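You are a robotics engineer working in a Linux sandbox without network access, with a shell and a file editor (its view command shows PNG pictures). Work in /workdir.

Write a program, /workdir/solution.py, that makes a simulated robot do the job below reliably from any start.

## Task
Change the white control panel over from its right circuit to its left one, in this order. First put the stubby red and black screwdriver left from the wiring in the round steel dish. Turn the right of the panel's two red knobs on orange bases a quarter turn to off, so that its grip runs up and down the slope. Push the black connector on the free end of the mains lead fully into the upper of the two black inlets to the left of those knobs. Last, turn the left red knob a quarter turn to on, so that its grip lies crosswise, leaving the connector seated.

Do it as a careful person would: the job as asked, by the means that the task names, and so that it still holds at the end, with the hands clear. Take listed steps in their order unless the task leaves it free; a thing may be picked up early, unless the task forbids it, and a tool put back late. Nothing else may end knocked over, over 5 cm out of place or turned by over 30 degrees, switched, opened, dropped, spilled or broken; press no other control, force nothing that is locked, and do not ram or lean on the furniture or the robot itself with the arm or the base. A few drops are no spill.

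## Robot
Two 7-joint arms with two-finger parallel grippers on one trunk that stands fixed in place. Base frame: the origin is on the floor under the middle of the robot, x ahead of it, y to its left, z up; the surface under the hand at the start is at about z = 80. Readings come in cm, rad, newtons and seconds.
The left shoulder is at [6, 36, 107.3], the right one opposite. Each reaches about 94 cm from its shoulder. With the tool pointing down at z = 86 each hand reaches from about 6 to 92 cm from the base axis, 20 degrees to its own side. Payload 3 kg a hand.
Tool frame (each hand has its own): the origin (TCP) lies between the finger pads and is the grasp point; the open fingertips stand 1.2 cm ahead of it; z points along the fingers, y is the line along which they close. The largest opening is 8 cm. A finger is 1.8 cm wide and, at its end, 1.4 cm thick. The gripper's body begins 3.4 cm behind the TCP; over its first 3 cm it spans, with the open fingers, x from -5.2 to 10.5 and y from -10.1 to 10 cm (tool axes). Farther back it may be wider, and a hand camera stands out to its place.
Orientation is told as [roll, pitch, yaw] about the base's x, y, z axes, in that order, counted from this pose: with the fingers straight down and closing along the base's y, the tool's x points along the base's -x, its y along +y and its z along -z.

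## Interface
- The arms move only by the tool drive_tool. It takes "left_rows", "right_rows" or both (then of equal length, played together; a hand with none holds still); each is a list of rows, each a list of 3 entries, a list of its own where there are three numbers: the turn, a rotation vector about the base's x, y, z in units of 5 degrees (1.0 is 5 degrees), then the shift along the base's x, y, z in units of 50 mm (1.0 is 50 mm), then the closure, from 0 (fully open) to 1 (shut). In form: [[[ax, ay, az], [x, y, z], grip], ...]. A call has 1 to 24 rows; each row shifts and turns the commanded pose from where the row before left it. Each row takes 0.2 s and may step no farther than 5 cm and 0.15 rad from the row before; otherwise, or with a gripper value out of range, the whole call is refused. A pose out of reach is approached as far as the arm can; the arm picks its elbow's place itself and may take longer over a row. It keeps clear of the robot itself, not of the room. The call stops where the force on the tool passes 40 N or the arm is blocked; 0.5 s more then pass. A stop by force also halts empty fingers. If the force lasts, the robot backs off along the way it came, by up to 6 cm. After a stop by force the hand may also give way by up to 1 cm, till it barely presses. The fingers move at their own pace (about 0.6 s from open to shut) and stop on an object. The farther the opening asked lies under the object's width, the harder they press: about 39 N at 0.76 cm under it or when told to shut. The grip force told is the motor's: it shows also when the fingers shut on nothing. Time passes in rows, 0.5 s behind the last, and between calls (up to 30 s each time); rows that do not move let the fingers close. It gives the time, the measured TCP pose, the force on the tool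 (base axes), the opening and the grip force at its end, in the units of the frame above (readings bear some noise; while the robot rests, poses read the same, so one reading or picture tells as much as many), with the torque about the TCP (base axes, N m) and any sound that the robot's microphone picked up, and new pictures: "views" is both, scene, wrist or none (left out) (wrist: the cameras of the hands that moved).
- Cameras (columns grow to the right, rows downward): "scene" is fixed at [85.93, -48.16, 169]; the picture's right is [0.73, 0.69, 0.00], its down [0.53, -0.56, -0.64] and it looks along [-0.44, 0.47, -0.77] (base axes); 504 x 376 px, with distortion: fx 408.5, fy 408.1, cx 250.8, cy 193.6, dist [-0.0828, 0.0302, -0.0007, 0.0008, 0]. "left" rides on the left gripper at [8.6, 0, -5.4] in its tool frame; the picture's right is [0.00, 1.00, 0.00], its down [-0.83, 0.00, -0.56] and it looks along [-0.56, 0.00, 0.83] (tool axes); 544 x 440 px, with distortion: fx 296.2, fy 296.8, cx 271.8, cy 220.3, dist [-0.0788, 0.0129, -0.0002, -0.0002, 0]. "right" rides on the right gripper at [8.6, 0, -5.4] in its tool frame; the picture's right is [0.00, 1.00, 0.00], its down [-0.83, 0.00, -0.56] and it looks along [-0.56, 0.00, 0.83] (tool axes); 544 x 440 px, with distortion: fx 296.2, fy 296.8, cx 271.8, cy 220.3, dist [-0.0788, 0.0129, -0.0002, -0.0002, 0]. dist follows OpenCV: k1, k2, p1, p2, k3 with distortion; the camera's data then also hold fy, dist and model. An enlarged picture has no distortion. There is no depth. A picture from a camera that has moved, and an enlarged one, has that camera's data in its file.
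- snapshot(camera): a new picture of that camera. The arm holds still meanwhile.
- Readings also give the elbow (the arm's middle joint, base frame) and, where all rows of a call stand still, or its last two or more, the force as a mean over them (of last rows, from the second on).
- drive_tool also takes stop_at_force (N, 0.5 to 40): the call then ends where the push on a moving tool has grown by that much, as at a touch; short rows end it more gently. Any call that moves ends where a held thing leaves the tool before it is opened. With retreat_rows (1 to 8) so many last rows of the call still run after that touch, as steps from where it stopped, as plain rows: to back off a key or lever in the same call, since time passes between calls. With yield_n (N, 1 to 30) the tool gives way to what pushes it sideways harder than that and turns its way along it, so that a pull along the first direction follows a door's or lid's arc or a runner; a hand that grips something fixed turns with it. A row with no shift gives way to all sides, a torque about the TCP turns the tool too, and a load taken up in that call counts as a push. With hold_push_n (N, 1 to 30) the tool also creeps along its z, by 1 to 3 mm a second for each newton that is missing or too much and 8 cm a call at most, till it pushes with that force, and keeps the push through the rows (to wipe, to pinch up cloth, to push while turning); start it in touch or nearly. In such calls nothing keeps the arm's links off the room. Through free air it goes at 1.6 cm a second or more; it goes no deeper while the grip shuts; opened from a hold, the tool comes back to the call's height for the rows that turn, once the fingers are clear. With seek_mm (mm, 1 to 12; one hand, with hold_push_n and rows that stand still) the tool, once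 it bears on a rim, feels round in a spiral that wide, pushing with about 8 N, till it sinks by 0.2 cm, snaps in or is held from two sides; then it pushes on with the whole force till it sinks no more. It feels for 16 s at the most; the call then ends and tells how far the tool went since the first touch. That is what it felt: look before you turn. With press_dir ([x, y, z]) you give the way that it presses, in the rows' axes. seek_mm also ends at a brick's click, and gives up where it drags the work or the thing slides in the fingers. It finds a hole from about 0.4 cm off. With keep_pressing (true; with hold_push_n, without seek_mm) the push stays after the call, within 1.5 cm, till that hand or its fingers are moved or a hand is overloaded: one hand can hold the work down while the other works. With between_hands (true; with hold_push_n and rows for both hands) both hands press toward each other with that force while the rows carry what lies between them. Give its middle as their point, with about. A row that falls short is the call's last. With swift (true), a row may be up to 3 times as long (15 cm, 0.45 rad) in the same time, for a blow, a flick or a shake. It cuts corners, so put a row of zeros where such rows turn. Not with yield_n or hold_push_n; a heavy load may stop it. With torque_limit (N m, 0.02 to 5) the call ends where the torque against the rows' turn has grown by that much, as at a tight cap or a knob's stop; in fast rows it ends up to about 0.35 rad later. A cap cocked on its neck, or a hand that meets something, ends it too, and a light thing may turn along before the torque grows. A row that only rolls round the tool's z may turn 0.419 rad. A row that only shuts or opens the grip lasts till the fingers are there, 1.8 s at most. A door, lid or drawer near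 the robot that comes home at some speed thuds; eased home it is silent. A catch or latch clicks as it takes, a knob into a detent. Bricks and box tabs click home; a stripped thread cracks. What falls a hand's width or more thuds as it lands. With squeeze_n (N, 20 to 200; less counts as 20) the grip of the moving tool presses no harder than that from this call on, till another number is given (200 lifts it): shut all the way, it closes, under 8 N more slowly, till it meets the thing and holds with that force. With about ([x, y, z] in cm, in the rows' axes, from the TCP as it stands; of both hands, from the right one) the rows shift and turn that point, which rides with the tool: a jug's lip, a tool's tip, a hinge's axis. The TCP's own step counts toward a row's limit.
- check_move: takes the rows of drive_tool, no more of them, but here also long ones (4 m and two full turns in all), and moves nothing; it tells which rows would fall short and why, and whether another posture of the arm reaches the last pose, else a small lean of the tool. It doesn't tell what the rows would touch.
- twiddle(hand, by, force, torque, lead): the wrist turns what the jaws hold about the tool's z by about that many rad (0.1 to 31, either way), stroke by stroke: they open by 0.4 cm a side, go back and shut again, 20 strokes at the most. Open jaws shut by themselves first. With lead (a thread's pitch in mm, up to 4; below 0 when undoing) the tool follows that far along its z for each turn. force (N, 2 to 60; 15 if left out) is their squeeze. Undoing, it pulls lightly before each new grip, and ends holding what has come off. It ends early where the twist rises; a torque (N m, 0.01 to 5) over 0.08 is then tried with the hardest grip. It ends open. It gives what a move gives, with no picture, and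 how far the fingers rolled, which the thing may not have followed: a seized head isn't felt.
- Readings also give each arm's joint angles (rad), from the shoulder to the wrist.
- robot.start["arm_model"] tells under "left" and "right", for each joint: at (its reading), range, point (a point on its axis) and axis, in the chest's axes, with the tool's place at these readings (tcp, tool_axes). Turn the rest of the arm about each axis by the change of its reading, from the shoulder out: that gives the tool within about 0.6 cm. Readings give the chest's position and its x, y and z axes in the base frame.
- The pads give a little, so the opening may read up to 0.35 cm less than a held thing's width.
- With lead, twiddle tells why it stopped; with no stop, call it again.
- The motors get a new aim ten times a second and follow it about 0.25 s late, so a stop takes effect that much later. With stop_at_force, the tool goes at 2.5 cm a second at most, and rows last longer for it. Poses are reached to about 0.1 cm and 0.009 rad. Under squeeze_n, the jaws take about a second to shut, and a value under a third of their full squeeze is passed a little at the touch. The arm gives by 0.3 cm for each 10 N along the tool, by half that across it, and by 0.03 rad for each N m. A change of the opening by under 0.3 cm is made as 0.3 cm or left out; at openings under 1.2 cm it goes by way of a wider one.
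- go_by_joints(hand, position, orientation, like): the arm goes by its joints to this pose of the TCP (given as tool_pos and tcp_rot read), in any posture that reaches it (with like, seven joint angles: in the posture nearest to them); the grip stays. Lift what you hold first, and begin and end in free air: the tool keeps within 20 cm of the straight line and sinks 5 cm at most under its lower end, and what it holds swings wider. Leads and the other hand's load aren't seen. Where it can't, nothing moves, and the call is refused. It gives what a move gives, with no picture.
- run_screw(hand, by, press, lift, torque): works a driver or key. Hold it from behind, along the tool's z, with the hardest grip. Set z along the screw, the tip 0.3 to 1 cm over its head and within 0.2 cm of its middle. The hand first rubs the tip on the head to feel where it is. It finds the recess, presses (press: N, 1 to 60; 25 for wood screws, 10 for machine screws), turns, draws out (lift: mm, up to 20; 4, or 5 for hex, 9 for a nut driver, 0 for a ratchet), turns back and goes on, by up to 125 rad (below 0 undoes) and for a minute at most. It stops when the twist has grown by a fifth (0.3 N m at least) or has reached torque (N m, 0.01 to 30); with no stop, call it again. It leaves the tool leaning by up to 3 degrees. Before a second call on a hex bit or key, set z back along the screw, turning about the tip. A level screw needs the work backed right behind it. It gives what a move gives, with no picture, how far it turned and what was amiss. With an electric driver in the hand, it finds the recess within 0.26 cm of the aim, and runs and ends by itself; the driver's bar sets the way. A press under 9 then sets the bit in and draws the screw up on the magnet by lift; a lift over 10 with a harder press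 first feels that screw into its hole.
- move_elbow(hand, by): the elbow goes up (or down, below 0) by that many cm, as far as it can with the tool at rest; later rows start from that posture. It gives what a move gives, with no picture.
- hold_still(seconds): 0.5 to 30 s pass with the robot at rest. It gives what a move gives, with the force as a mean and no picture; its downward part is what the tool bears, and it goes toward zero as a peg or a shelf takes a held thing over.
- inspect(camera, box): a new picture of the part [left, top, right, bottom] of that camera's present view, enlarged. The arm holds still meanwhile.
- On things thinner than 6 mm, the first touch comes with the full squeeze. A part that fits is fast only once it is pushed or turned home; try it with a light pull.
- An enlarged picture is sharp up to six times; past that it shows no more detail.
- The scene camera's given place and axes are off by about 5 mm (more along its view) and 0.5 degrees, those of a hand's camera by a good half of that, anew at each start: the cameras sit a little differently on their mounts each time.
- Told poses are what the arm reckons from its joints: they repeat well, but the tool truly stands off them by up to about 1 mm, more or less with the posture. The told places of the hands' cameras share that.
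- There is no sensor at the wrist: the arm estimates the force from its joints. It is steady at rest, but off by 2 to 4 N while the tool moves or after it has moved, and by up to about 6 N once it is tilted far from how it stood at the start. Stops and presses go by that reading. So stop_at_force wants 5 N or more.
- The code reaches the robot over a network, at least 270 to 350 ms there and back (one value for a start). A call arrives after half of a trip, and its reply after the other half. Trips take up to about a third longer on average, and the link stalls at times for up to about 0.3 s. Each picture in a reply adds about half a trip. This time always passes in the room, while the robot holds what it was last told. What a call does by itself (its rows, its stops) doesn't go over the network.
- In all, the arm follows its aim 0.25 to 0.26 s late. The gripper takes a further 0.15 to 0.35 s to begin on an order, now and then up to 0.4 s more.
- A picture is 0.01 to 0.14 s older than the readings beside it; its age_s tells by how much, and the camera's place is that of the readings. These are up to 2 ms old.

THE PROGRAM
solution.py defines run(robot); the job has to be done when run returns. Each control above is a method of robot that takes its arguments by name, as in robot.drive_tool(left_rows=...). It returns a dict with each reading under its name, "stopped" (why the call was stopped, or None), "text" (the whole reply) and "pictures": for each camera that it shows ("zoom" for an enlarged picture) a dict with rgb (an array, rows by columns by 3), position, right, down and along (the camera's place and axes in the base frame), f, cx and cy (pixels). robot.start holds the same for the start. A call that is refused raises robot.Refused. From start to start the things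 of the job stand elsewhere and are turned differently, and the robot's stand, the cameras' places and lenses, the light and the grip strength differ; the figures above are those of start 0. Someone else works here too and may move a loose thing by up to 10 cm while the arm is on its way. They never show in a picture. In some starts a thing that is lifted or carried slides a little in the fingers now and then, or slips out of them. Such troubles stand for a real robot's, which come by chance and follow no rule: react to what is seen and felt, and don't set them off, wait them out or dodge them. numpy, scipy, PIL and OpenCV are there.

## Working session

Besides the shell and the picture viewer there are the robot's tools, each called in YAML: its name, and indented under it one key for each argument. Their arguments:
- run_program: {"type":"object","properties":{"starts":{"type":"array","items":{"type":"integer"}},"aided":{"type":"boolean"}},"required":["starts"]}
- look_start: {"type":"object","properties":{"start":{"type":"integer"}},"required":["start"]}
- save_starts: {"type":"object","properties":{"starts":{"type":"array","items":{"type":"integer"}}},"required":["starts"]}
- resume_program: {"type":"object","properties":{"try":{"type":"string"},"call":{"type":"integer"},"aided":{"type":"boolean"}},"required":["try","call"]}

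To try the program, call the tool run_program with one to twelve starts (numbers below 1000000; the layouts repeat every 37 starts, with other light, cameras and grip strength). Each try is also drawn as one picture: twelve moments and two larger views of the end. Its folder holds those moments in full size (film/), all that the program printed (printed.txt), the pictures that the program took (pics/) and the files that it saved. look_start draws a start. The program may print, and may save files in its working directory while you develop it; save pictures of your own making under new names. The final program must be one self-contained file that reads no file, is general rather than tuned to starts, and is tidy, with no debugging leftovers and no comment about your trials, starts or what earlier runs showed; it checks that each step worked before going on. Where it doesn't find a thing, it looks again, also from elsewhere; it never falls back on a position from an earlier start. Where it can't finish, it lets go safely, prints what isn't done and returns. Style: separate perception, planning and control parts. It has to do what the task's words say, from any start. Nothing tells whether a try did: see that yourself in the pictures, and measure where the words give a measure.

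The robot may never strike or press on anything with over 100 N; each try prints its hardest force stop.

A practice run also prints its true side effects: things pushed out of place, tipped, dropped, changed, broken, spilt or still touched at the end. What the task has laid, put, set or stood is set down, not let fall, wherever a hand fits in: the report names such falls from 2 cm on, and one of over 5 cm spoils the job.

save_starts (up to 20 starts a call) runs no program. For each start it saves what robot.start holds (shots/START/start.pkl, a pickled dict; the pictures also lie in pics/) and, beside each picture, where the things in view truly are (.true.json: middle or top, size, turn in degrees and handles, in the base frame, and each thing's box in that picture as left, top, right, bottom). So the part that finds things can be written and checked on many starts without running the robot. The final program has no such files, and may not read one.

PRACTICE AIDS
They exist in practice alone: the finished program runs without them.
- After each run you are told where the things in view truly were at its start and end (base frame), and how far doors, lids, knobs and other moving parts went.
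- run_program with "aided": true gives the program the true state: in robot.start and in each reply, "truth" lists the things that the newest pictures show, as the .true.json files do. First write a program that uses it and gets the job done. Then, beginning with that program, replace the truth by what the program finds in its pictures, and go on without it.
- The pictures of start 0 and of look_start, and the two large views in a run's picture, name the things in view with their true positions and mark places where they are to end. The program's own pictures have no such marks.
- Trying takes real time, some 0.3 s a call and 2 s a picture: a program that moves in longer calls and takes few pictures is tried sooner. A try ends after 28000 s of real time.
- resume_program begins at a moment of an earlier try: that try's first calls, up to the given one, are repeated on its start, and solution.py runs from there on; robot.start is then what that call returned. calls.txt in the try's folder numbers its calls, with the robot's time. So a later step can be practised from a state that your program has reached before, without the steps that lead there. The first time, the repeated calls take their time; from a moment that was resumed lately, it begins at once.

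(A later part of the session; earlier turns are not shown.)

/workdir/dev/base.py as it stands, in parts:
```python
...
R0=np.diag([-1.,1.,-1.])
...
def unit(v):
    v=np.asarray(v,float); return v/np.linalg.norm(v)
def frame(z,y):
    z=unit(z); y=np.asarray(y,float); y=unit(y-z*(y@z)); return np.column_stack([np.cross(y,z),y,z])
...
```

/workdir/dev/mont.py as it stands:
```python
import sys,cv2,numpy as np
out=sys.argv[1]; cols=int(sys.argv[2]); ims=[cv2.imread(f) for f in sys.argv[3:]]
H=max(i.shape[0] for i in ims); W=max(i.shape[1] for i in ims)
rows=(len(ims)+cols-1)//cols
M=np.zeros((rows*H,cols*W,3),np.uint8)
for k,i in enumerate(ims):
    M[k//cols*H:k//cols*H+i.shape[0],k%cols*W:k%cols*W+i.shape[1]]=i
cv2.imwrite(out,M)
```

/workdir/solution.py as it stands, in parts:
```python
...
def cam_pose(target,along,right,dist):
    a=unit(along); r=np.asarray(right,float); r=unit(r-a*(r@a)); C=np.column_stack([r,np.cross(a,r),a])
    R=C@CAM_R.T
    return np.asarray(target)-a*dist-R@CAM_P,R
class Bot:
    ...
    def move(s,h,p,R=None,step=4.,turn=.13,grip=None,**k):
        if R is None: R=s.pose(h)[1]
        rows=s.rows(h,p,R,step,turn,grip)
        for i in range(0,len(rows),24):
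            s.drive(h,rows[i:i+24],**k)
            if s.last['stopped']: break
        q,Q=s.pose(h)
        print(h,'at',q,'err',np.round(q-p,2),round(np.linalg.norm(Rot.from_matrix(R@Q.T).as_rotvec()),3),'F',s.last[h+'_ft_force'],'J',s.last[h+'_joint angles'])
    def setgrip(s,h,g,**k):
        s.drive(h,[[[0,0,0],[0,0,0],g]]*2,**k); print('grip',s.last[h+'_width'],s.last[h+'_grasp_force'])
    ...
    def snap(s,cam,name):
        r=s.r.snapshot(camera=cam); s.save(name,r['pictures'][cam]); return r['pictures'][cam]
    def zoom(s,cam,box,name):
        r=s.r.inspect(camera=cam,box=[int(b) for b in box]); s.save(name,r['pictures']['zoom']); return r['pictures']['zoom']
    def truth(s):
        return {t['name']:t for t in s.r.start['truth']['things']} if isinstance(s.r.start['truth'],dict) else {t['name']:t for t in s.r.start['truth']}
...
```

View /workdir/viz/m.png

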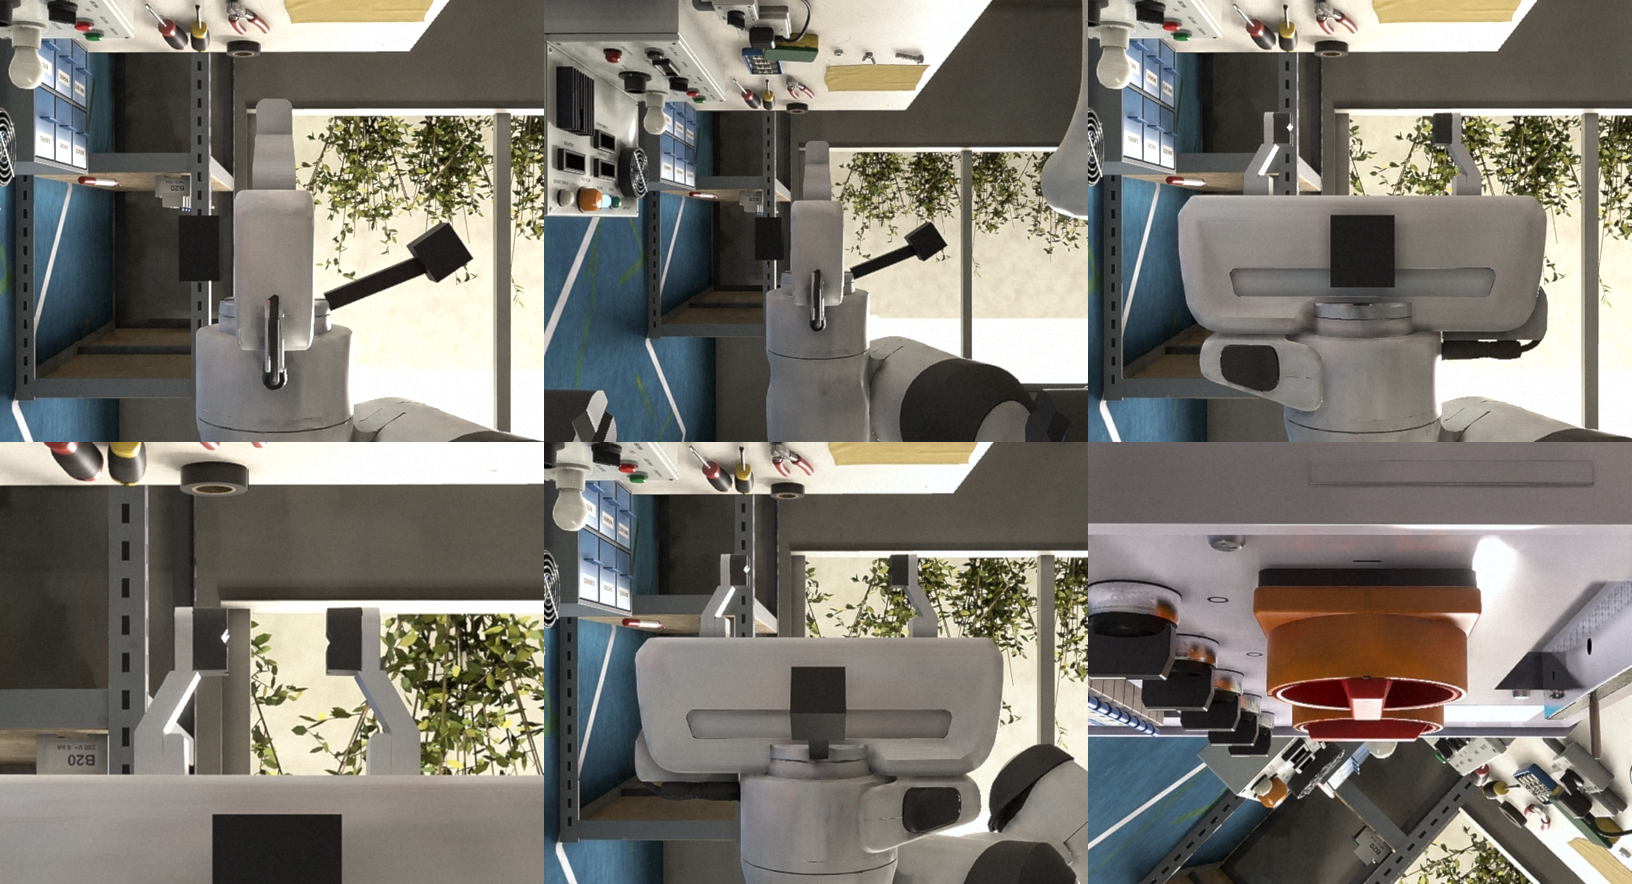

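```bash
cd /workdir; cat > dev/kin.py <<'E'
def skew(v): return np.array([[0,-v[2],v[1]],[v[2],0,-v[0]],[-v[1],v[0],0]])
def rotvec_of(R):
    return cv2.Rodrigues(np.ascontiguousarray(R))[0].ravel()
def rot(axis,deg):
    return cv2.Rodrigues(unit(axis)*np.radians(deg))[0]
class Arm:
    def __init__(s,start,hand):
        m=start['arm_model'][hand]
        C=np.array(start['chest axes']).T; o=np.array(start['chest position'])
        s.q0=np.array(m['at']); s.lo,s.hi=np.array(m['range']).T
        s.pt=np.array(m['point'])@C.T+o; s.ax=np.array([unit(C@a) for a in m['axis']])
        s.tcp=C@m['tcp']+o; U,_,V=np.linalg.svd(C@np.array(m['tool_axes']).T); s.R=U@V
        s.K=[skew(a) for a in s.ax]; s.K2=[k@k for k in s.K]
    def fk(s,q):
        R=np.eye(3); t=np.zeros(3); P=np.empty((7,3)); A=np.empty((7,3)); d=q-s.q0
        for i in range(7):
            P[i]=R@s.pt[i]+t; A[i]=R@s.ax[i]
            R=R@(np.eye(3)+np.sin(d[i])*s.K[i]+(1-np.cos(d[i]))*s.K2[i]); t=P[i]-R@s.pt[i]
        return R@s.tcp+t,R@s.R,P,A
    def ik(s,p,R,q,iters=60,margin=0.05,center=0.0):
        q=np.array(q,float); lo=s.lo+margin; hi=s.hi-margin
        for k in range(iters):
            p1,R1,P,A=s.fk(q); e=np.r_[(p-p1)/30,rotvec_of(R@R1.T)]; err=np.linalg.norm(e)
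            if err<2e-3 and (center==0 or k>iters//2): break
            J=np.vstack([np.cross(A,p1-P).T/30,A.T])
            if err>0.4: e*=0.4/err
            u=(2*q-lo-hi)/(hi-lo); g=-center*u**5 if k<iters//2 else np.zeros(7)
            w=np.ones(7)
            for _ in range(2):
                Jw=J*w; pinv=Jw.T@np.linalg.inv(Jw@Jw.T+2e-3*np.eye(6))
                dq=w*(pinv@(e-Jw@g)+g)
                blocked=((q<=lo)&(dq<0))|((q>=hi)&(dq>0))
                if not blocked.any(): break
                w[blocked]=0
            q=np.clip(q+dq,lo,hi)
        return q,err
E
cat dev/base.py dev/kin.py > dev/lib.py
cat > dev/t1.py <<'E'
import sys; sys.path.insert(0,'dev')
from lib import *
import json,time
st=pickle.load(open('shots/0/start.pkl','rb'))
arms={h:Arm(st,h) for h in ('left','right')}
for n in ['runs/005_start0/p1z','runs/004_start0/d_con']:
    p,l=pickle.load(open(n+'.pkl','rb'))
    for h in arms:
        f=arms[h].fk(np.array(l[h+'_joint angles'])); R=Rot.from_euler('xyz',l[h+'_tcp_rot']).as_matrix()@R0
        print(np.round(f[0]-l[h+'_tool_pos'],2),np.round(rotvec_of(f[1]@R.T),3), np.round(f[2][3],1), l[h+'_elbow'])
    h='right' if 'p1z' in n else 'left'
    R=Rot.from_euler('xyz',l[h+'_tcp_rot']).as_matrix()@R0
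    print('cam',R.T@(p['position']-l[h+'_tool_pos']),R.T@p['along'],R.T@p['right'])
n=unit([.69,0,-.72]); u=unit([.72,0,.69]); Y=np.array([0,1.,0])
seen=set()
for s in range(37):
    d={x['name']:x for x in json.load(open(f'shots/{s}/pics/000_scene.true.json'))['things']}
    inl=np.array(d['upper power inlet']['centre'])
    if tuple(inl) in seen: continue
    seen.add(tuple(inl)); out=f'{s:2d} {inl[:2]} '
    for h in arms:
        out+=' | '+h+' '
        for th in (55,60,65,70,75,80,90):
            z=np.sin(np.radians(th))*n-np.cos(np.radians(th))*u
            q,e=arms[h].ik(inl-3.2*n,frame(z,Y),arms[h].q0,center=0.3)
            out+=f'{th}:'+(f'{q[3]:.2f} ' if e<5e-3 else '---- ')
        for k in ('right','left'):
            q,e=arms[h].ik(np.array(d[k+' isolator knob']['handles'][0]),frame(n,Y),arms[h].q0,center=0.3)
            out+=f'{k[0]}K:'+(f'{q[3]:.2f} ' if e<5e-3 else '---- ')
    print(out)
E
python3 dev/t1.py
```

```text
[ 0.03 -0.05  0.  ] [-0.001  0.     0.002] [ 32.2  55.5 107.8] [32.21, 55.5, 107.8]
[ 0.01 -0.05  0.02] [ 0.002 -0.     0.001] [ 19.3 -36.4 137.1] [19.31, -36.29, 137.09]
cam [ 8.64727675  0.13315274 -5.49375784] [-0.56276786  0.00099175  0.82651597] [ 1.10131583e-03  9.99984940e-01 -5.17292440e-04]
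[-0.03 -0.02 -0.04] [ 0.001  0.002 -0.001] [ 12.8  37.2 139.2] [12.7, 37.2, 139.19]
[-0.03  0.03 -0.02] [-0.     0.002  0.001] [ -3.1 -36.2 138.7] [-3.11, -36.2, 138.69]
cam [ 8.72192952  0.04259186 -5.44377914] [-0.56110766 -0.00162838  0.82764658] [-0.00112945  1.00002507  0.00127907]
 0 [77.4 -4.9]  | left 55:0.89 60:1.06 65:1.19 70:1.29 75:1.37 80:1.44 90:1.53 rK:0.64 lK:1.27  | right 55:1.30 60:1.41 65:1.50 70:1.57 75:1.64 80:1.69 90:1.74 rK:2.06 lK:1.95 
 1 [77.4  0.1]  | left 55:1.14 60:1.27 65:1.37 70:1.46 75:1.53 80:1.59 90:1.66 rK:1.10 lK:1.46  | right 55:1.13 60:1.26 65:1.36 70:1.44 75:1.51 80:1.56 90:1.63 rK:1.99 lK:1.88 
 2 [82.4  5.1]  | left 55:0.92 60:1.09 65:1.22 70:1.33 75:1.41 80:1.48 90:1.58 rK:1.06 lK:1.41  | right 55:---- 60:---- 65:0.66 70:0.90 75:1.04 80:1.14 90:1.27 rK:1.77 lK:1.61 
 3 [87.4 10.1]  | left 55:---- 60:0.75 65:0.98 70:1.13 75:1.24 80:1.32 90:1.44 rK:0.95 lK:1.30  | right 55:---- 60:---- 65:---- 70:---- 75:---- 80:---- 90:---- rK:1.46 lK:1.24 
 6 [82.4  0.1]  | left 55:---- 60:0.86 65:1.04 70:1.16 75:1.26 80:1.34 90:1.45 rK:0.60 lK:1.22  | right 55:---- 60:0.84 65:1.02 70:1.15 75:1.25 80:1.32 90:1.43 rK:1.84 lK:1.71 
 7 [82.4 25.1]  | left 55:1.38 60:1.49 65:1.58 70:1.66 75:1.74 80:1.80 90:1.88 rK:1.70 lK:1.83  | right 55:---- 60:---- 65:---- 70:---- 75:---- 80:---- 90:---- rK:1.27 lK:0.82 
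11 [82.4 -4.9]  | left 55:---- 60:---- 65:0.70 70:0.92 75:1.06 80:1.16 90:1.30 rK:---- lK:0.96  | right 55:0.91 60:1.08 65:1.21 70:1.32 75:1.40 80:1.47 90:1.55 rK:1.91 lK:1.79 
16 [ 92.4 -14.9]  | left 55:---- 60:---- 65:---- 70:---- 75:---- 80:---- 90:---- rK:---- lK:----  | right 55:---- 60:---- 65:---- 70:0.73 75:0.94 80:1.07 90:1.23 rK:1.54 lK:1.48 
17 [87.4  0.1]  | left 55:---- 60:---- 65:---- 70:0.53 75:0.85 80:1.00 90:1.17 rK:---- lK:0.83  | right 55:---- 60:---- 65:---- 70:0.46 75:0.83 80:0.98 90:1.15 rK:1.64 lK:1.50 
23 [77.4 10.1]  | left 55:1.44 60:1.53 65:1.62 70:1.69 75:1.75 80:1.80 90:1.86 rK:1.52 lK:1.74  | right 55:---- 60:0.64 65:0.90 70:1.04 75:1.14 80:1.22 90:1.33 rK:1.85 lK:1.68 
26 [77.4  5.1]  | left 55:1.31 60:1.42 65:1.51 70:1.59 75:1.65 80:1.71 90:1.77 rK:1.34 lK:1.62  | right 55:0.87 60:1.05 65:1.17 70:1.27 75:1.35 80:1.42 90:1.50 rK:1.92 lK:1.79 
```

```bash
cd /workdir; cat >> dev/lib.py <<'E'
def rpy(R): return [float(v) for v in Rot.from_matrix(R@R0).as_euler('xyz')]
def gojoint(b,arm,h,p,R,seed=None):
    q,e=arm.ik(np.array(p,float),R,np.array(b.last[h+'_joint angles']) if seed is None else seed,center=0.3)
    print('ik',np.round(q,2),round(e,4))
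    b.last=b.r.go_by_joints(hand=h,position=[float(v) for v in p],orientation=rpy(R),like=[float(v) for v in q])
    print(h,'joints',b.last[h+'_tool_pos'],b.last[h+'_joint angles'],b.last['stopped'],b.last['clock'])
def grip_pose(c,C,at,th,cam):
    # C columns: axis, side, top. cam=+1: camera on top/nose side
    t=np.radians(th); z=np.sin(t)*C[:,0]-np.cos(t)*C[:,2]; x=cam*(np.cos(t)*C[:,0]+np.sin(t)*C[:,2])
    return c+C@np.array(at),np.column_stack([x,np.cross(z,x),z])
E
cat > dev/e3.py <<'E'
def run(robot):
    b=Bot(robot); T=b.truth(); arms={h:Arm(robot.start,h) for h in ('left','right')}
    con=np.array(T['mains lead connector']['centre'])
    C=np.column_stack([[0,1,0],[-1,0,0],[0,0,1.]])
    p,R=grip_pose(con,C,[2.6,0,0.45],-10,1)
    b.move('left',p-R[:,2]*8,R,grip=0.45)
    b.snap('left','a0')
    b.move('left',p,R,step=2); b.move('left',p,R)
    b.snap('left','a1')
    b.setgrip('left',1)
    b.zoom('left',[172,250,372,410],'a2z')
    b.move('left',p+[0,0,6],R,step=2)
    b.zoom('left',[172,250,372,410],'a3z')
    c2=np.array([45,2,97.]); C2=rot([1,0,0],-20)@C
    p,R=grip_pose(c2,C2,[2.6,0,0.45],-10,1)
    b.move('left',p,R,step=2.5)
    b.zoom('left',[172,250,372,410],'a4z')
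    pv,Rv=cam_pose(c2+[0,-5,0],[.9,0.2,-.35],[0,1,0],24)
    print(pv)
    b.move('right',pv+[0,-10,10],Rv); b.move('right',pv,Rv)
    b.snap('right','b0')
    b.move('right',pv+[0,-10,10],Rv)
    b.zoom('scene',[130,100,370,280],'s0')
    print(b.last['text'])
E
cat dev/lib.py dev/e3.py > solution.py
```

```text
(no output)
```

run_program:
  starts: [0]
  aided: true

```text
start 0: the program ran to its end; ended at 22 s after 16 calls; force stops 0; side effects: lead connector is still touched; picture: runs/006_start0/film.png
truly, at the start (base frame, cm): stubby screwdriver middle [24.4, -9.1, 81.6], turned 99.0 degrees; steel parts dish middle [28.9, -32.8, 82.1], turned 91.0 degrees; right isolator knob middle [74.1, -22.6, 100.6], turned to 90.0 degrees (shut 0.0, open 90.0); mains lead connector middle [47.8, 24.4, 81.0], turned 0.0 degrees; upper power inlet middle [77.4, -4.9, 99.6], turned -90.0 degrees; left isolator knob middle [74.0, -14.3, 100.6], turned to 0.0 degrees (shut 0.0, open 90.0); first selector knob middle [80.0, 3.6, 105.3], turned to 0.0 degrees (shut 0.0, open 45.0); first breaker switch middle [85.2, 4.4, 109.5], turned to -0.0 degrees (shut 0.0, open 76.0); second breaker switch middle [85.2, 2.6, 109.5], turned to -0.0 degrees (shut 0.0, open 76.0); third breaker switch middle [85.2, 0.8, 109.5], turned to -0.0 degrees (shut 0.0, open 76.0); fourth breaker switch middle [85.2, -1.0, 109.5], turned to -0.0 degrees (shut 0.0, open 76.0); second selector knob middle [80.0, -3.1, 105.3], turned to 0.0 degrees (shut 0.0, open 45.0); fifth breaker switch middle [85.2, -2.8, 109.5], turned to -0.0 degrees (shut 0.0, open 76.0); sixth breaker switch middle [85.2, -4.6, 109.5], turned to -0.0 degrees (shut 0.0, open 76.0); seventh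 breaker switch middle [85.2, -6.4, 109.5], turned to -0.0 degrees (shut 0.0, open 76.0); fifth selector knob middle [80.0, -23.2, 105.3], turned to 0.0 degrees (shut 0.0, open 45.0)
truly, at the end (base frame, cm): stubby screwdriver middle [24.4, -9.1, 81.6], turned 99.0 degrees; steel parts dish middle [28.9, -32.8, 82.1], turned 91.0 degrees; right isolator knob middle [74.1, -22.6, 100.6], turned to 90.0 degrees (shut 0.0, open 90.0); mains lead connector middle [45.0, 2.1, 97.0], turned 0.0 degrees; upper power inlet middle [77.4, -4.9, 99.6], turned -90.0 degrees; left isolator knob middle [74.0, -14.3, 100.6], turned to 0.0 degrees (shut 0.0, open 90.0); mains lead middle [51.1, 5.6, 83.9]; steel armature plate middle [68.6, -15.1, 92.0], turned -90.0 degrees; first selector knob middle [80.0, 3.6, 105.3], turned to 0.0 degrees (shut 0.0, open 45.0); second selector knob middle [80.0, -3.1, 105.3], turned to 0.0 degrees (shut 0.0, open 45.0); third selector knob middle [80.0, -9.8, 105.3], turned to 0.0 degrees (shut 0.0, open 45.0); fourth selector knob middle [80.0, -16.5, 105.3], turned to 0.0 degrees (shut 0.0, open 45.0); first breaker switch middle [85.2, 4.4, 109.5], turned to -0.0 degrees (shut 0.0, open 76.0); second breaker switch middle [85.2, 2.6, 109.5], turned to -0.0 degrees (shut 0.0, open 76.0); third breaker switch middle [85.2, 0.8, 109.5], turned to -0.0 degrees (shut 0.0, open 76.0); fourth breaker switch middle [85.2, -1.0, 109.5], turned to -0.0 degrees (shut 0.0, open 76.0)
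truly, parts that move: right isolator knob turns from 0 (shut) to 90 (open) degrees: 90 at the start, 90 to 90 on the way, 90 at the end; left isolator knob turns from 0 (shut) to 90 (open) degrees: 0 at the start, 0 to 0 on the way, 0 at the end; first selector knob turns from 0 (shut) to 45 (open) degrees: 0 at the start, 0 to 0 on the way, 0 at the end; first breaker switch turns from 0 (shut) to 76 (open) degrees: -0 at the start, -0 to -0 on the way, -0 at the end; second breaker switch turns from 0 (shut) to 76 (open) degrees: -0 at the start, -0 to -0 on the way, -0 at the end; third breaker switch turns from 0 (shut) to 76 (open) degrees: -0 at the start, -0 to -0 on the way, -0 at the end; fourth breaker switch turns from 0 (shut) to 76 (open) degrees: -0 at the start, -0 to -0 on the way, -0 at the end; second selector knob turns from 0 (shut) to 45 (open) degrees: 0 at the start, 0 to 0 on the way, 0 at the end
left at [47.79 28.44 89.38] err [-0.01  0.05  0.05] 0.003 F [0.0, -0.1, 1.0] J [0.307, -0.033, -0.152, 2.651, 0.344, 0.524, -1.716]
left at [47.79 27.04 81.48] err [-0.01  0.04  0.03] 0.006 F [-0.8, 0.5, 0.4] J [0.305, 0.218, -0.063, 2.615, 0.599, 0.319, -1.897]
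left at [47.73 26.91 81.41] err [-0.07 -0.09 -0.04] 0.004 F [-0.5, 0.4, -0.3] J [0.297, 0.218, -0.052, 2.613, 0.62, 0.321, -1.913]
grip 2.7 39.4
left at [47.82 27.04 87.47] err [0.02 0.04 0.02] 0.002 F [0.1, 0.2, -1.0] J [0.318, 0.028, -0.117, 2.646, 0.403, 0.463, -1.733]
left at [45.01  4.63 96.48] err [ 0.01  0.03 -0.05] 0.006 F [0.5, -0.5, 0.0] J [0.531, -0.052, 0.094, 2.501, 0.894, 0.555, -1.684]
[ 33.0622375   -5.9803941  106.00600356]
right at [ 33.09 -16.02 116.07] err [ 0.03 -0.04  0.06] 0.005 F [-0.1, -1.5, 1.9] J [0.312, -1.155, 0.382, 2.885, 0.253, 0.789, 0.293]
right at [ 32.93  -5.96 105.91] err [-0.13  0.02 -0.1 ] 0.004 F [-0.4, -1.4, 0.9] J [0.281, -0.792, 0.75, 2.892, 0.342, 0.394, 0.545]
right at [ 33.15 -15.99 115.99] err [ 0.09 -0.01 -0.02] 0.007 F [0.4, -1.2, 1.2] J [0.325, -1.15, 0.367, 2.887, 0.246, 0.784, 0.288]
clock: 21.1
left_tool_pos: [45.01, 4.63, 96.51]
left_tcp_rot: [-0.007, -0.52, -1.566]
left_ft_force: [0.9, -0.3, 0.3]
left_ft_torque: [-0.02, 0.11, -0.08]
left_width: 2.7
left_grasp_force: 38.7
left_joint angles: [0.531, -0.054, 0.094, 2.503, 0.892, 0.553, -1.682]
left_elbow: [11.19, 32.01, 139.31]
right_tool_pos: [33.15, -15.99, 115.99]
right_tcp_rot: [0.089, -0.605, 0.147]
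right_ft_force: [0.4, -1.2, 1.2]
right_ft_torque: [0.11, 0.18, -0.05]
right_width: 8.01
right_grasp_force: 0.0
right_joint angles: [0.325, -1.15, 0.367, 2.887, 0.246, 0.784, 0.288]
right_elbow: [-19.3, -41.4, 127.2]
right joints allow a turn about the tool's z of: [2.443, -4.887]
chest position: [0.02, -0.0, 107.31]
chest axes: [[1.0, 0.0, -0.0003], [0.0, 1.0, -0.0002], [0.0003, 0.0002, 1.0]]
```

```bash
cd /workdir/runs/006_start0; python3 ../../dev/mont.py ../../viz/m.png 3 a0.png a1.png a2z.png a4z.png b0.png s0.png
```

```text
(no output)
```

View /workdir/viz/m.png

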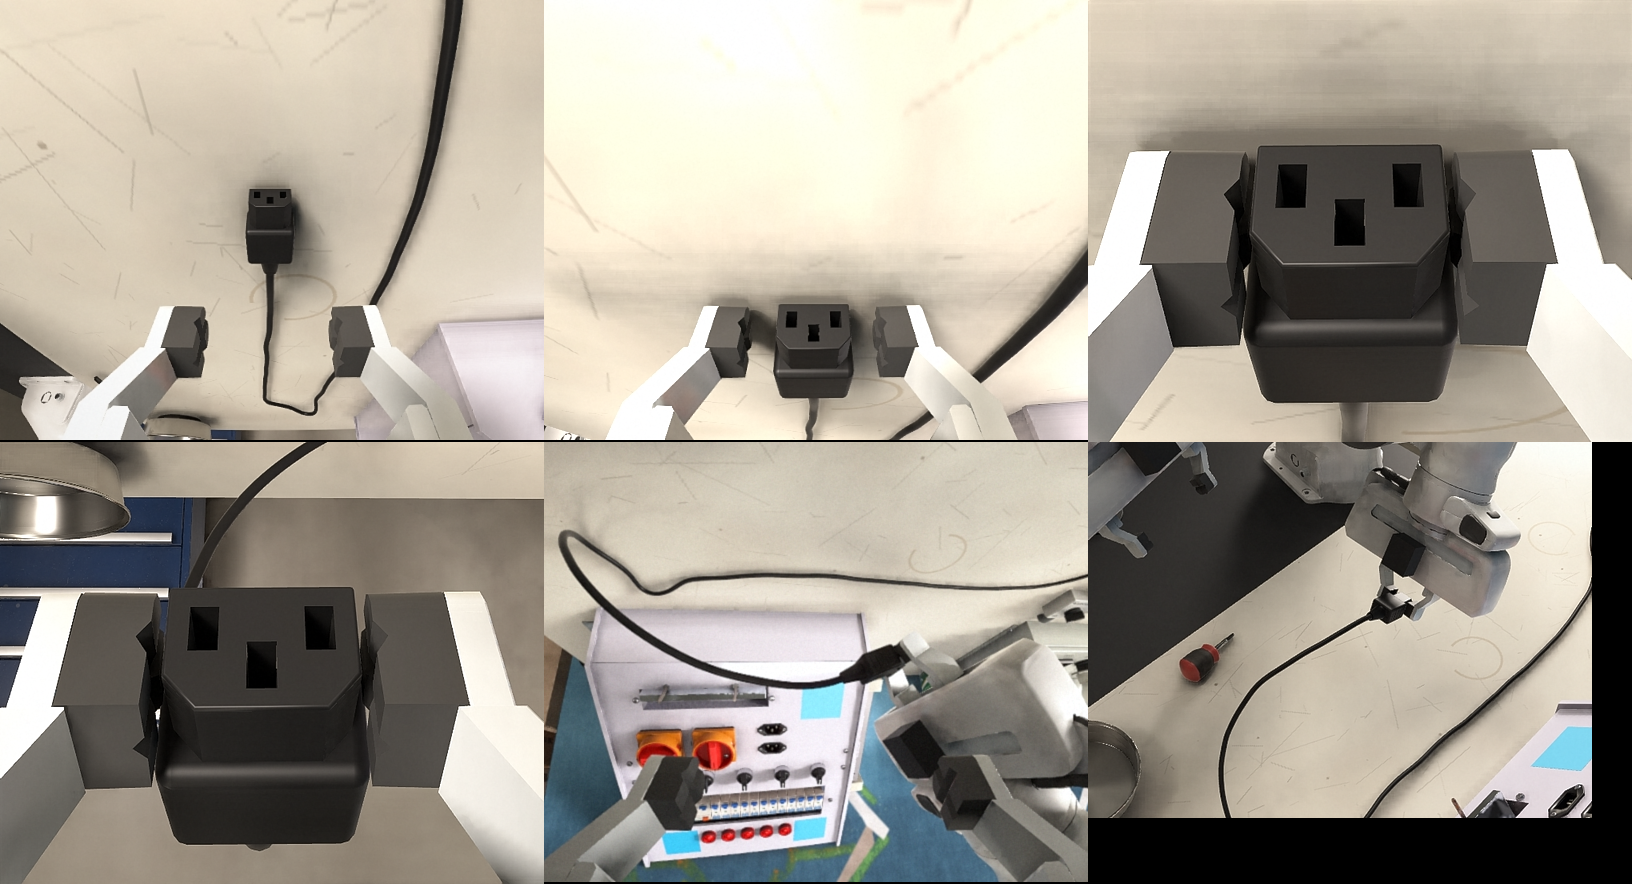

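```bash
cd /workdir; cat > dev/t2.py <<'E'
import sys; sys.path.insert(0,'dev')
from lib import *
import json,time
st=pickle.load(open('shots/0/start.pkl','rb'))
arms={h:Arm(st,h) for h in ('left','right')}
n=unit([.69,0,-.72]); u=unit([.72,0,.69]); Y=np.array([0,1.,0])
seen=set(); rng=np.random.default_rng(0)
def best(arm,p,R):
    out=[]
    for k in range(10):
        q0=np.clip(arm.q0+rng.normal(0,.5,7)*(k>0),arm.lo+.1,arm.hi-.1); q0[6]=[0,1.8,-3.3,-1.5][k%4]
        q,e=arm.ik(p,R,q0,iters=100,center=0.5)
        if e<4e-3:
            m=min((q-arm.lo).min(),(arm.hi-q).min(),q[3]-0.47); out.append((m,q))
    return max(out,key=lambda x:x[0]) if out else None
for s in range(37):
    d={x['name']:x for x in json.load(open(f'shots/{s}/pics/000_scene.true.json'))['things']}
    inl=np.array(d['upper power inlet']['centre'])
    if tuple(inl) in seen: continue
    seen.add(tuple(inl)); print(f'{s:2d} {inl[:2]} ')
    for h in arms:
        for side in (1,-1):
            th=65
            z=np.sin(np.radians(th))*n-side*np.cos(np.radians(th))*Y; x=-np.cos(np.radians(th))*n-side*np.sin(np.radians(th))*Y
            r=best(arms[h],inl-3.2*n,np.column_stack([x,np.cross(z,x),z]))
            if r: print('    ',h,'lean','L' if side>0 else 'R',round(r[0],2),np.round(r[1],2),np.round(arms[h].fk(r[1])[2][3]))
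E
python3 dev/t2.py
```

```text
 0 [77.4 -4.9] 
     left lean L 0.83 [ 1.08  0.74 -0.61  1.55  1.33  0.25  0.97] [ 22.  15. 126.]
     left lean R 0.73 [ 0.9   0.81 -0.35  1.2  -0.69  0.99 -0.37] [ 26.  16. 123.]
     right lean L 1.06 [ 0.55  0.58  0.    1.53 -1.04  0.92 -0.22] [ 27. -23. 129.]
     right lean R 0.75 [-1.73 -0.98  1.89  1.75  1.88  0.7   0.72] [ 18. -10. 123.]
 1 [77.4  0.1] 
     left lean L 0.92 [ 1.16  0.71 -0.76  1.64  1.54  0.34  0.78] [ 21.  15. 127.]
     left lean R 0.93 [ 0.77  0.68 -0.22  1.4  -0.86  0.93 -0.29] [ 26.  19. 127.]
     right lean L 0.91 [ 0.66  0.67 -0.06  1.38 -0.96  0.99 -0.26] [ 27. -20. 127.]
     right lean R 0.79 [ 0.96  0.62 -0.48  1.65  1.36  0.21  0.82] [ 23. -18. 129.]
 2 [82.4  5.1] 
     left lean L 0.83 [ 0.73  0.65 -0.35  1.55  1.25  0.26  0.81] [ 27.  21. 128.]
     left lean R 0.87 [ 0.87  0.78 -0.53  1.34 -0.59  0.78 -0.48] [ 27.  18. 125.]
     right lean L 0.36 [-2.03 -1.33  1.89  0.83  0.42  1.05 -0.82] [ 27. -11. 112.]
     right lean R 0.86 [ 0.97  0.87 -0.59  1.34  1.22  0.33  1.1 ] [ 26. -15. 123.]
 3 [87.4 10.1] 
     left lean L 0.93 [ 0.58  0.73 -0.31  1.41  1.18  0.35  0.82] [ 30.  23. 126.]
     left lean R 0.73 [ 0.66  0.84 -0.38  1.2  -0.65  0.78 -0.54] [ 30.  21. 123.]
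     right lean R 0.35 [ 0.85  1.18 -0.69  0.82  1.06  0.5   1.47] [ 31. -16. 113.]
 6 [82.4  0.1] 
     left lean L 0.87 [ 0.88  0.75 -0.5   1.46  1.26  0.3   0.94] [ 26.  18. 125.]
     left lean R 0.65 [ 0.59  0.83 -0.01  1.12 -0.94  1.03 -0.36] [ 30.  20. 122.]
     right lean L 0.64 [ 0.58  0.84  0.02  1.11 -0.96  1.04 -0.36] [ 30. -20. 122.]
     right lean R 0.9 [ 0.92  0.77 -0.55  1.45  1.3   0.32  0.93] [ 26. -17. 125.]
 7 [82.4 25.1] 
     left lean L 1.11 [ 0.63  0.53 -0.57  1.75  1.51  0.53  0.4 ] [ 26.  27. 131.]
     left lean R 1.23 [ 0.08  0.49  0.16  1.7  -1.24  0.68 -0.29] [ 28.  33. 131.]
11 [82.4 -4.9] 
     left lean L 0.87 [ 0.97  0.86 -0.59  1.34  1.22  0.33  1.1 ] [ 26.  15. 123.]
     left lean R 0.38 [-2.02 -1.33  1.89  0.85  0.42  1.04 -0.83] [ 27.  11. 112.]
     right lean L 0.87 [ 0.88  0.79 -0.54  1.34 -0.57  0.78 -0.48] [ 27. -18. 125.]
     right lean R 0.82 [ 0.7   0.65 -0.31  1.55  1.22  0.24  0.83] [ 27. -22. 128.]
16 [ 92.4 -14.9] 
     right lean L 0.52 [ 0.68  1.04 -0.65  0.99 -0.25  0.74 -0.8 ] [ 33. -21. 118.]
     right lean R 0.75 [ 0.31  0.83 -0.08  1.22  0.89  0.38  0.95] [ 34. -28. 123.]
17 [87.4  0.1] 
     left lean L 0.74 [ 0.76  0.9  -0.47  1.21  1.12  0.37  1.09] [ 30.  18. 121.]
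     left lean R 0.16 [ 0.75  1.18 -0.56  0.63 -0.32  1.05 -0.67] [ 32.  18. 113.]
     right lean L 0.12 [ 0.72  1.19 -0.49  0.59 -0.38  1.08 -0.66] [ 33. -18. 112.]
     right lean R 0.74 [ 0.77  0.91 -0.49  1.21  1.13  0.38  1.09] [ 30. -18. 121.]
23 [77.4 10.1] 
     left lean L 0.75 [ 0.59  0.45 -0.18  1.81  1.39  0.18  0.55] [ 24.  25. 132.]
     left lean R 1.2 [ 0.69  0.51 -0.26  1.67 -0.96  0.76 -0.26] [ 25.  23. 131.]
     right lean L 0.42 [-1.9  -1.31  1.89  0.9   0.37  1.09 -0.76] [ 23.  -9. 113.]
     right lean R 0.86 [ 1.18  0.87 -0.73  1.42  1.3   0.31  1.16] [ 22. -12. 123.]
26 [77.4  5.1] 
     left lean L 0.76 [ 0.79  0.52 -0.33  1.74  1.38  0.18  0.67] [ 24.  22. 131.]
     left lean R 1.09 [ 0.85  0.6  -0.39  1.56 -0.81  0.8  -0.31] [ 24.  20. 129.]
     right lean L 0.71 [ 0.78  0.8  -0.15  1.18 -0.84  1.05 -0.32] [ 27. -17. 124.]
     right lean R 0.87 [ 1.14  0.77 -0.7   1.54  1.4   0.29  0.96] [ 22. -14. 126.]
```

```bash
cd /workdir; cat >> dev/lib.py <<'E'
def side_grip(c,C,at,th,side):
    t=np.radians(th); z=np.sin(t)*C[:,0]-side*np.cos(t)*C[:,1]; x=-np.cos(t)*C[:,0]-side*np.sin(t)*C[:,1]
    return c+C@np.array(at),np.column_stack([x,np.cross(z,x),z])
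def tnow(b,name):
    t=b.last.get('truth'); t=t['things'] if isinstance(t,dict) else t
    for x in t or []:
        if x['name']==name: return {k:v for k,v in x.items() if k in('centre','yaw','tilt','now')}
E
cat > dev/e4.py <<'E'
def run(robot):
    b=Bot(robot); T=b.truth(); arms={h:Arm(robot.start,h) for h in ('left','right')}
    con=np.array(T['mains lead connector']['centre']); inl=np.array(T['upper power inlet']['centre'])
    n=unit([np.sin(np.radians(44)),0,-np.cos(np.radians(44))]); Y=np.array([0,1.,0]); u=np.cross(n,Y)
    C=np.column_stack([[0,1,0],[-1,0,0],[0,0,1.]])
    GA=([1.2,0,0.58],-25,1)
    p,R=grip_pose(con,C,*GA)
    b.move('left',p-R[:,2]*8,R,grip=0.45)
    b.move('left',p,R,step=2)
    b.setgrip('left',1)
    b.move('left',p+[0,0,6],R,step=2)
    c2=np.array([52,6,102.]); C2=rot([0,0,1],-35)@rot([1,0,0],-20)@C
    p,R=grip_pose(c2,C2,*GA)
    b.move('left',p,R,step=2.5)
    b.zoom('left',[172,250,372,410],'a4z')
    pb,Rb=side_grip(c2,C2,[-0.8,0,0],65,-1)
    gojoint(b,arms['right'],'right',pb-Rb[:,2]*10+[0,0,3],Rb)
    b.move('right',pb-Rb[:,2]*7,Rb,grip=0.4)
    b.snap('right','b0'); print(tnow(b,'mains lead connector'))
    b.move('right',pb,Rb,step=1.5,stop_at_force=10)
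    b.snap('right','b1'); b.zoom('scene',[170,90,370,250],'s0')
    b.setgrip('right',1); print(b.last['text'])
    b.setgrip('left',0.4)
    b.move('left',p-R[:,2]*6,R,step=2)
    b.snap('left','a5'); b.zoom('right',[172,250,372,410],'b2z')
    b.move('left',p-R[:,2]*12+[-5,15,8],R,step=3)
    Ci=np.column_stack([n,Y,u])
    face=inl-1.05*n
    pi,Ri=side_grip(face-(3.25+1.5)*n,Ci,[-0.8,0,0],65,-1)
    b.move('right',pi-8*n,Ri,step=3)
    b.move('right',pi,Ri,step=2,stop_at_force=10)
    b.snap('right','b3')
    pv,Rv=cam_pose(face-2*n,unit(-Y+0.5*n-0.3*u),u,24)
    gojoint(b,arms['left'],'left',pv,Rv)
    b.snap('left','a6');b.zoom('left',[192,160,352,280],'a6z')
    print(b.last['text'])
E
cat dev/lib.py dev/e4.py > solution.py
```

```text
(no output)
```

run_program:
  starts: [0]
  aided: true

```text
start 0: the program ran to its end; ended at 42 s after 24 calls; force stops 0; side effects: lead connector is still touched; lead cord is still touched; picture: runs/007_start0/film.png
truly, at the start (base frame, cm): stubby screwdriver middle [24.4, -9.1, 81.6], turned 99.0 degrees; steel parts dish middle [28.9, -32.8, 82.1], turned 91.0 degrees; right isolator knob middle [74.1, -22.6, 100.6], turned to 90.0 degrees (shut 0.0, open 90.0); mains lead connector middle [47.8, 24.4, 81.0], turned 0.0 degrees; upper power inlet middle [77.4, -4.9, 99.6], turned -90.0 degrees; left isolator knob middle [74.0, -14.3, 100.6], turned to 0.0 degrees (shut 0.0, open 90.0); first selector knob middle [80.0, 3.6, 105.3], turned to 0.0 degrees (shut 0.0, open 45.0); first breaker switch middle [85.2, 4.4, 109.5], turned to -0.0 degrees (shut 0.0, open 76.0); second breaker switch middle [85.2, 2.6, 109.5], turned to -0.0 degrees (shut 0.0, open 76.0); third breaker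 switch middle [85.2, 0.8, 109.5], turned to -0.0 degrees (shut 0.0, open 76.0); fourth breaker switch middle [85.2, -1.0, 109.5], turned to -0.0 degrees (shut 0.0, open 76.0); second selector knob middle [80.0, -3.1, 105.3], turned to 0.0 degrees (shut 0.0, open 45.0); fifth breaker switch middle [85.2, -2.8, 109.5], turned to -0.0 degrees (shut 0.0, open 76.0); sixth breaker switch middle [85.2, -4.6, 109.5], turned to -0.0 degrees (shut 0.0, open 76.0); seventh breaker switch middle [85.2, -6.4, 109.5], turned to -0.0 degrees (shut 0.0, open 76.0); fifth selector knob middle [80.0, -23.2, 105.3], turned to 0.0 degrees (shut 0.0, open 45.0)
truly, at the end (base frame, cm): stubby screwdriver middle [24.4, -9.1, 81.6], turned 99.0 degrees; steel parts dish middle [28.9, -32.8, 82.1], turned 91.0 degrees; right isolator knob middle [74.1, -22.6, 100.6], turned to 90.0 degrees (shut 0.0, open 90.0); mains lead connector middle [73.4, -4.9, 103.7], turned -90.0 degrees; upper power inlet middle [77.4, -4.9, 99.6], turned -90.0 degrees; left isolator knob middle [74.0, -14.3, 100.6], turned to 0.0 degrees (shut 0.0, open 90.0); second selector knob middle [80.0, -3.1, 105.3], turned to 0.0 degrees (shut 0.0, open 45.0); third selector knob middle [80.0, -9.8, 105.3], turned to 0.0 degrees (shut 0.0, open 45.0); first selector knob middle [80.0, 3.6, 105.3], turned to 0.0 degrees (shut 0.0, open 45.0); sixth breaker switch middle [85.2, -4.6, 109.5], turned to -0.0 degrees (shut 0.0, open 76.0); seventh breaker switch middle [85.2, -6.4, 109.5], turned to -0.0 degrees (shut 0.0, open 76.0); fifth breaker switch middle [85.2, -2.8, 109.5], turned to -0.0 degrees (shut 0.0, open 76.0); fourth selector knob middle [80.0, -16.5, 105.3], turned to 0.0 degrees (shut 0.0, open 45.0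); eighth breaker switch middle [85.2, -8.2, 109.5], turned to -0.0 degrees (shut 0.0, open 76.0); fourth breaker switch middle [85.2, -1.0, 109.5], turned to -0.0 degrees (shut 0.0, open 76.0); ninth breaker switch middle [85.2, -10.0, 109.5], turned to -0.0 degrees (shut 0.0, open 76.0)
truly, parts that move: right isolator knob turns from 0 (shut) to 90 (open) degrees: 90 at the start, 90 to 90 on the way, 90 at the end; left isolator knob turns from 0 (shut) to 90 (open) degrees: 0 at the start, 0 to 0 on the way, 0 at the end; first selector knob turns from 0 (shut) to 45 (open) degrees: 0 at the start, 0 to 0 on the way, 0 at the end; first breaker switch turns from 0 (shut) to 76 (open) degrees: -0 at the start, -0 to -0 on the way, -0 at the end; second breaker switch turns from 0 (shut) to 76 (open) degrees: -0 at the start, -0 to -0 on the way, -0 at the end; third breaker switch turns from 0 (shut) to 76 (open) degrees: -0 at the start, -0 to -0 on the way, -0 at the end; fourth breaker switch turns from 0 (shut) to 76 (open) degrees: -0 at the start, -0 to -0 on the way, -0 at the end; second selector knob turns from 0 (shut) to 45 (open) degrees: 0 at the start, 0 to 0 on the way, 0 at the end
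.8] J [0.435, -0.017, 0.035, 2.398, 1.805, 0.918, -0.642]
{'centre': [52.0, 6.0, 102.1], 'yaw': -35.0, 'tilt': 70}
right at [ 51.6    5.3  102.21] err [ 0.03 -0.08 -0.06] 0.004 F [1.7, -5.0, 2.0] J [0.595, 0.138, -0.009, 2.258, 1.918, 0.853, -0.681]
grip 1.95 39.1
clock: 23.7
left_tool_pos: [52.81, 7.1, 102.12]
left_tcp_rot: [0.0, -0.784, -2.181]
left_ft_force: [1.2, 1.5, -3.4]
left_mean force: [1.19, 1.86, -2.24]
left_ft_torque: [-0.06, -0.01, -0.05]
left_width: 2.73
left_grasp_force: 39.2
left_joint angles: [0.426, 0.194, -0.106, 2.014, 0.794, 1.318, -2.225]
left_elbow: [19.21, 31.02, 136.71]
right_tool_pos: [51.61, 5.32, 102.36]
right_tcp_rot: [1.255, 0.146, -0.197]
right_ft_force: [1.3, -3.6, 4.9]
right_mean force: [1.45, -4.46, 3.91]
right_ft_torque: [0.06, 0.09, 0.28]
right_width: 1.95
right_grasp_force: 39.1
right_joint angles: [0.595, 0.136, -0.007, 2.258, 1.925, 0.852, -0.682]
right_elbow: [16.41, -29.1, 137.49]
right joints allow a turn about the tool's z of: [2.618, -2.967]
chest position: [0.0, -0.01, 107.31]
chest axes: [[1.0, 0.0, 0.0], [0.0, 1.0, 0.0], [0.0, 0.0, 1.0]]
grip 4.81 0.0
left at [ 55.18  10.55 106.34] err [-0.01 -0.01 -0.04] 0.003 F [1.2, -0.7, 0.5] J [0.372, 0.183, -0.138, 1.916, 0.747, 1.443, -2.204]
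left at [ 52.64  29.04 118.63] err [0.01 0.   0.01] 0.005 F [2.1, -1.0, 0.6] J [0.173, 0.0, -0.291, 1.822, 0.588, 1.854, -2.288]
right at [ 67.22  -4.81 110.22] err [-0.04  0.09  0.12] 0.004 F [0.2, -0.9, 0.8] J [0.719, 0.182, -0.164, 2.061, 0.909, 0.061, 1.075]
right at [ 72.85  -4.96 104.24] err [ 0.03 -0.06 -0.11] 0.002 F [-0.4, -1.7, 1.5] J [0.616, 0.408, -0.099, 1.843, 1.192, 0.084, 0.778]
ik [ 0.45  0.24 -0.03  1.86  0.6   0.45 -2.  ] 0.0
left joints [71.1, 5.98, 111.61] [0.468, 0.237, -0.047, 1.862, 0.599, 0.457, -2.009] None 40.8
clock: 40.8
left_tool_pos: [71.1, 5.98, 111.61]
left_tcp_rot: [0.65, -0.256, -2.056]
left_ft_force: [0.0, 1.1, -0.3]
left_ft_torque: [-0.08, 0.08, 0.21]
left_width: 4.81
left_grasp_force: 0.0
left_joint angles: [0.468, 0.237, -0.047, 1.862, 0.599, 0.457, -2.009]
left_elbow: [20.01, 29.4, 136.11]
right_tool_pos: [72.85, -4.97, 104.25]
right_tcp_rot: [0.817, 0.31, -1.256]
right_ft_force: [-1.0, -1.7, 0.0]
right_ft_torque: [0.25, -0.1, 0.04]
right_width: 1.95
right_grasp_force: 39.3
right_joint angles: [0.616, 0.408, -0.098, 1.843, 1.194, 0.084, 0.778]
right_elbow: [22.88, -25.09, 133.0]
chest position: [0.0, -0.01, 107.31]
chest axes: [[1.0, -0.0001, -0.0001], [0.0001, 1.0, 0.0], [0.0001, 0.0, 1.0]]
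```

```bash
cd /workdir/runs/007_start0; head -12 printed.txt; tail -8 calls.txt | cut -c1-150; python3 ../../dev/mont.py ../../viz/m.png 3 b0.png b1.png s0.png a5.png b3.png a6z.png
```

```text
left at [47.75 28.93 88.85] err [-0.05 -0.05  0.02] 0.006 F [0.7, -0.4, 1.0] J [0.361, 0.002, -0.283, 2.618, 0.791, 0.644, -2.168]
left at [47.8  25.64 81.61] err [0.   0.04 0.03] 0.002 F [0.2, -0.6, 1.2] J [0.387, 0.237, -0.182, 2.552, 1.105, 0.527, -2.377]
grip 2.73 39.3
left at [47.79 25.6  87.57] err [-0.01  0.   -0.01] 0.003 F [0.3, 0.3, -0.6] J [0.396, 0.047, -0.222, 2.609, 0.871, 0.585, -2.155]
left at [ 52.82   7.09 102.15] err [0.06 0.   0.02] 0.004 F [0.7, 0.1, -0.4] J [0.426, 0.194, -0.106, 2.014, 0.796, 1.318, -2.224]
ik [ 0.52 -0.14 -0.1   2.44  1.7   0.93 -0.54] 0.0
right joints [50.13, -4.0, 108.36] [0.41, -0.134, 0.003, 2.442, 1.712, 0.948, -0.536] None 15.3
right at [ 50.58  -1.23 104.51] err [ 0.01 -0.03  0.07] 0.008 F [1.3, -3.3, 2.8] J [0.435, -0.017, 0.035, 2.398, 1.805, 0.918, -0.642]
{'centre': [52.0, 6.0, 102.1], 'yaw': -35.0, 'tilt': 70}
right at [ 51.6    5.3  102.21] err [ 0.03 -0.08 -0.06] 0.004 F [1.7, -5.0, 2.0] J [0.595, 0.138, -0.009, 2.258, 1.918, 0.853, -0.681]
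grip 1.95 39.1
clock: 23.7
17 27.7 s inspect
18 30.3 s drive_tool
19 33.1 s drive_tool
20 37.2 s drive_tool
21 37.6 s snapshot
22 40.8 s go_by_joints
23 41.1 s snapshot
24 41.7 s inspect
```

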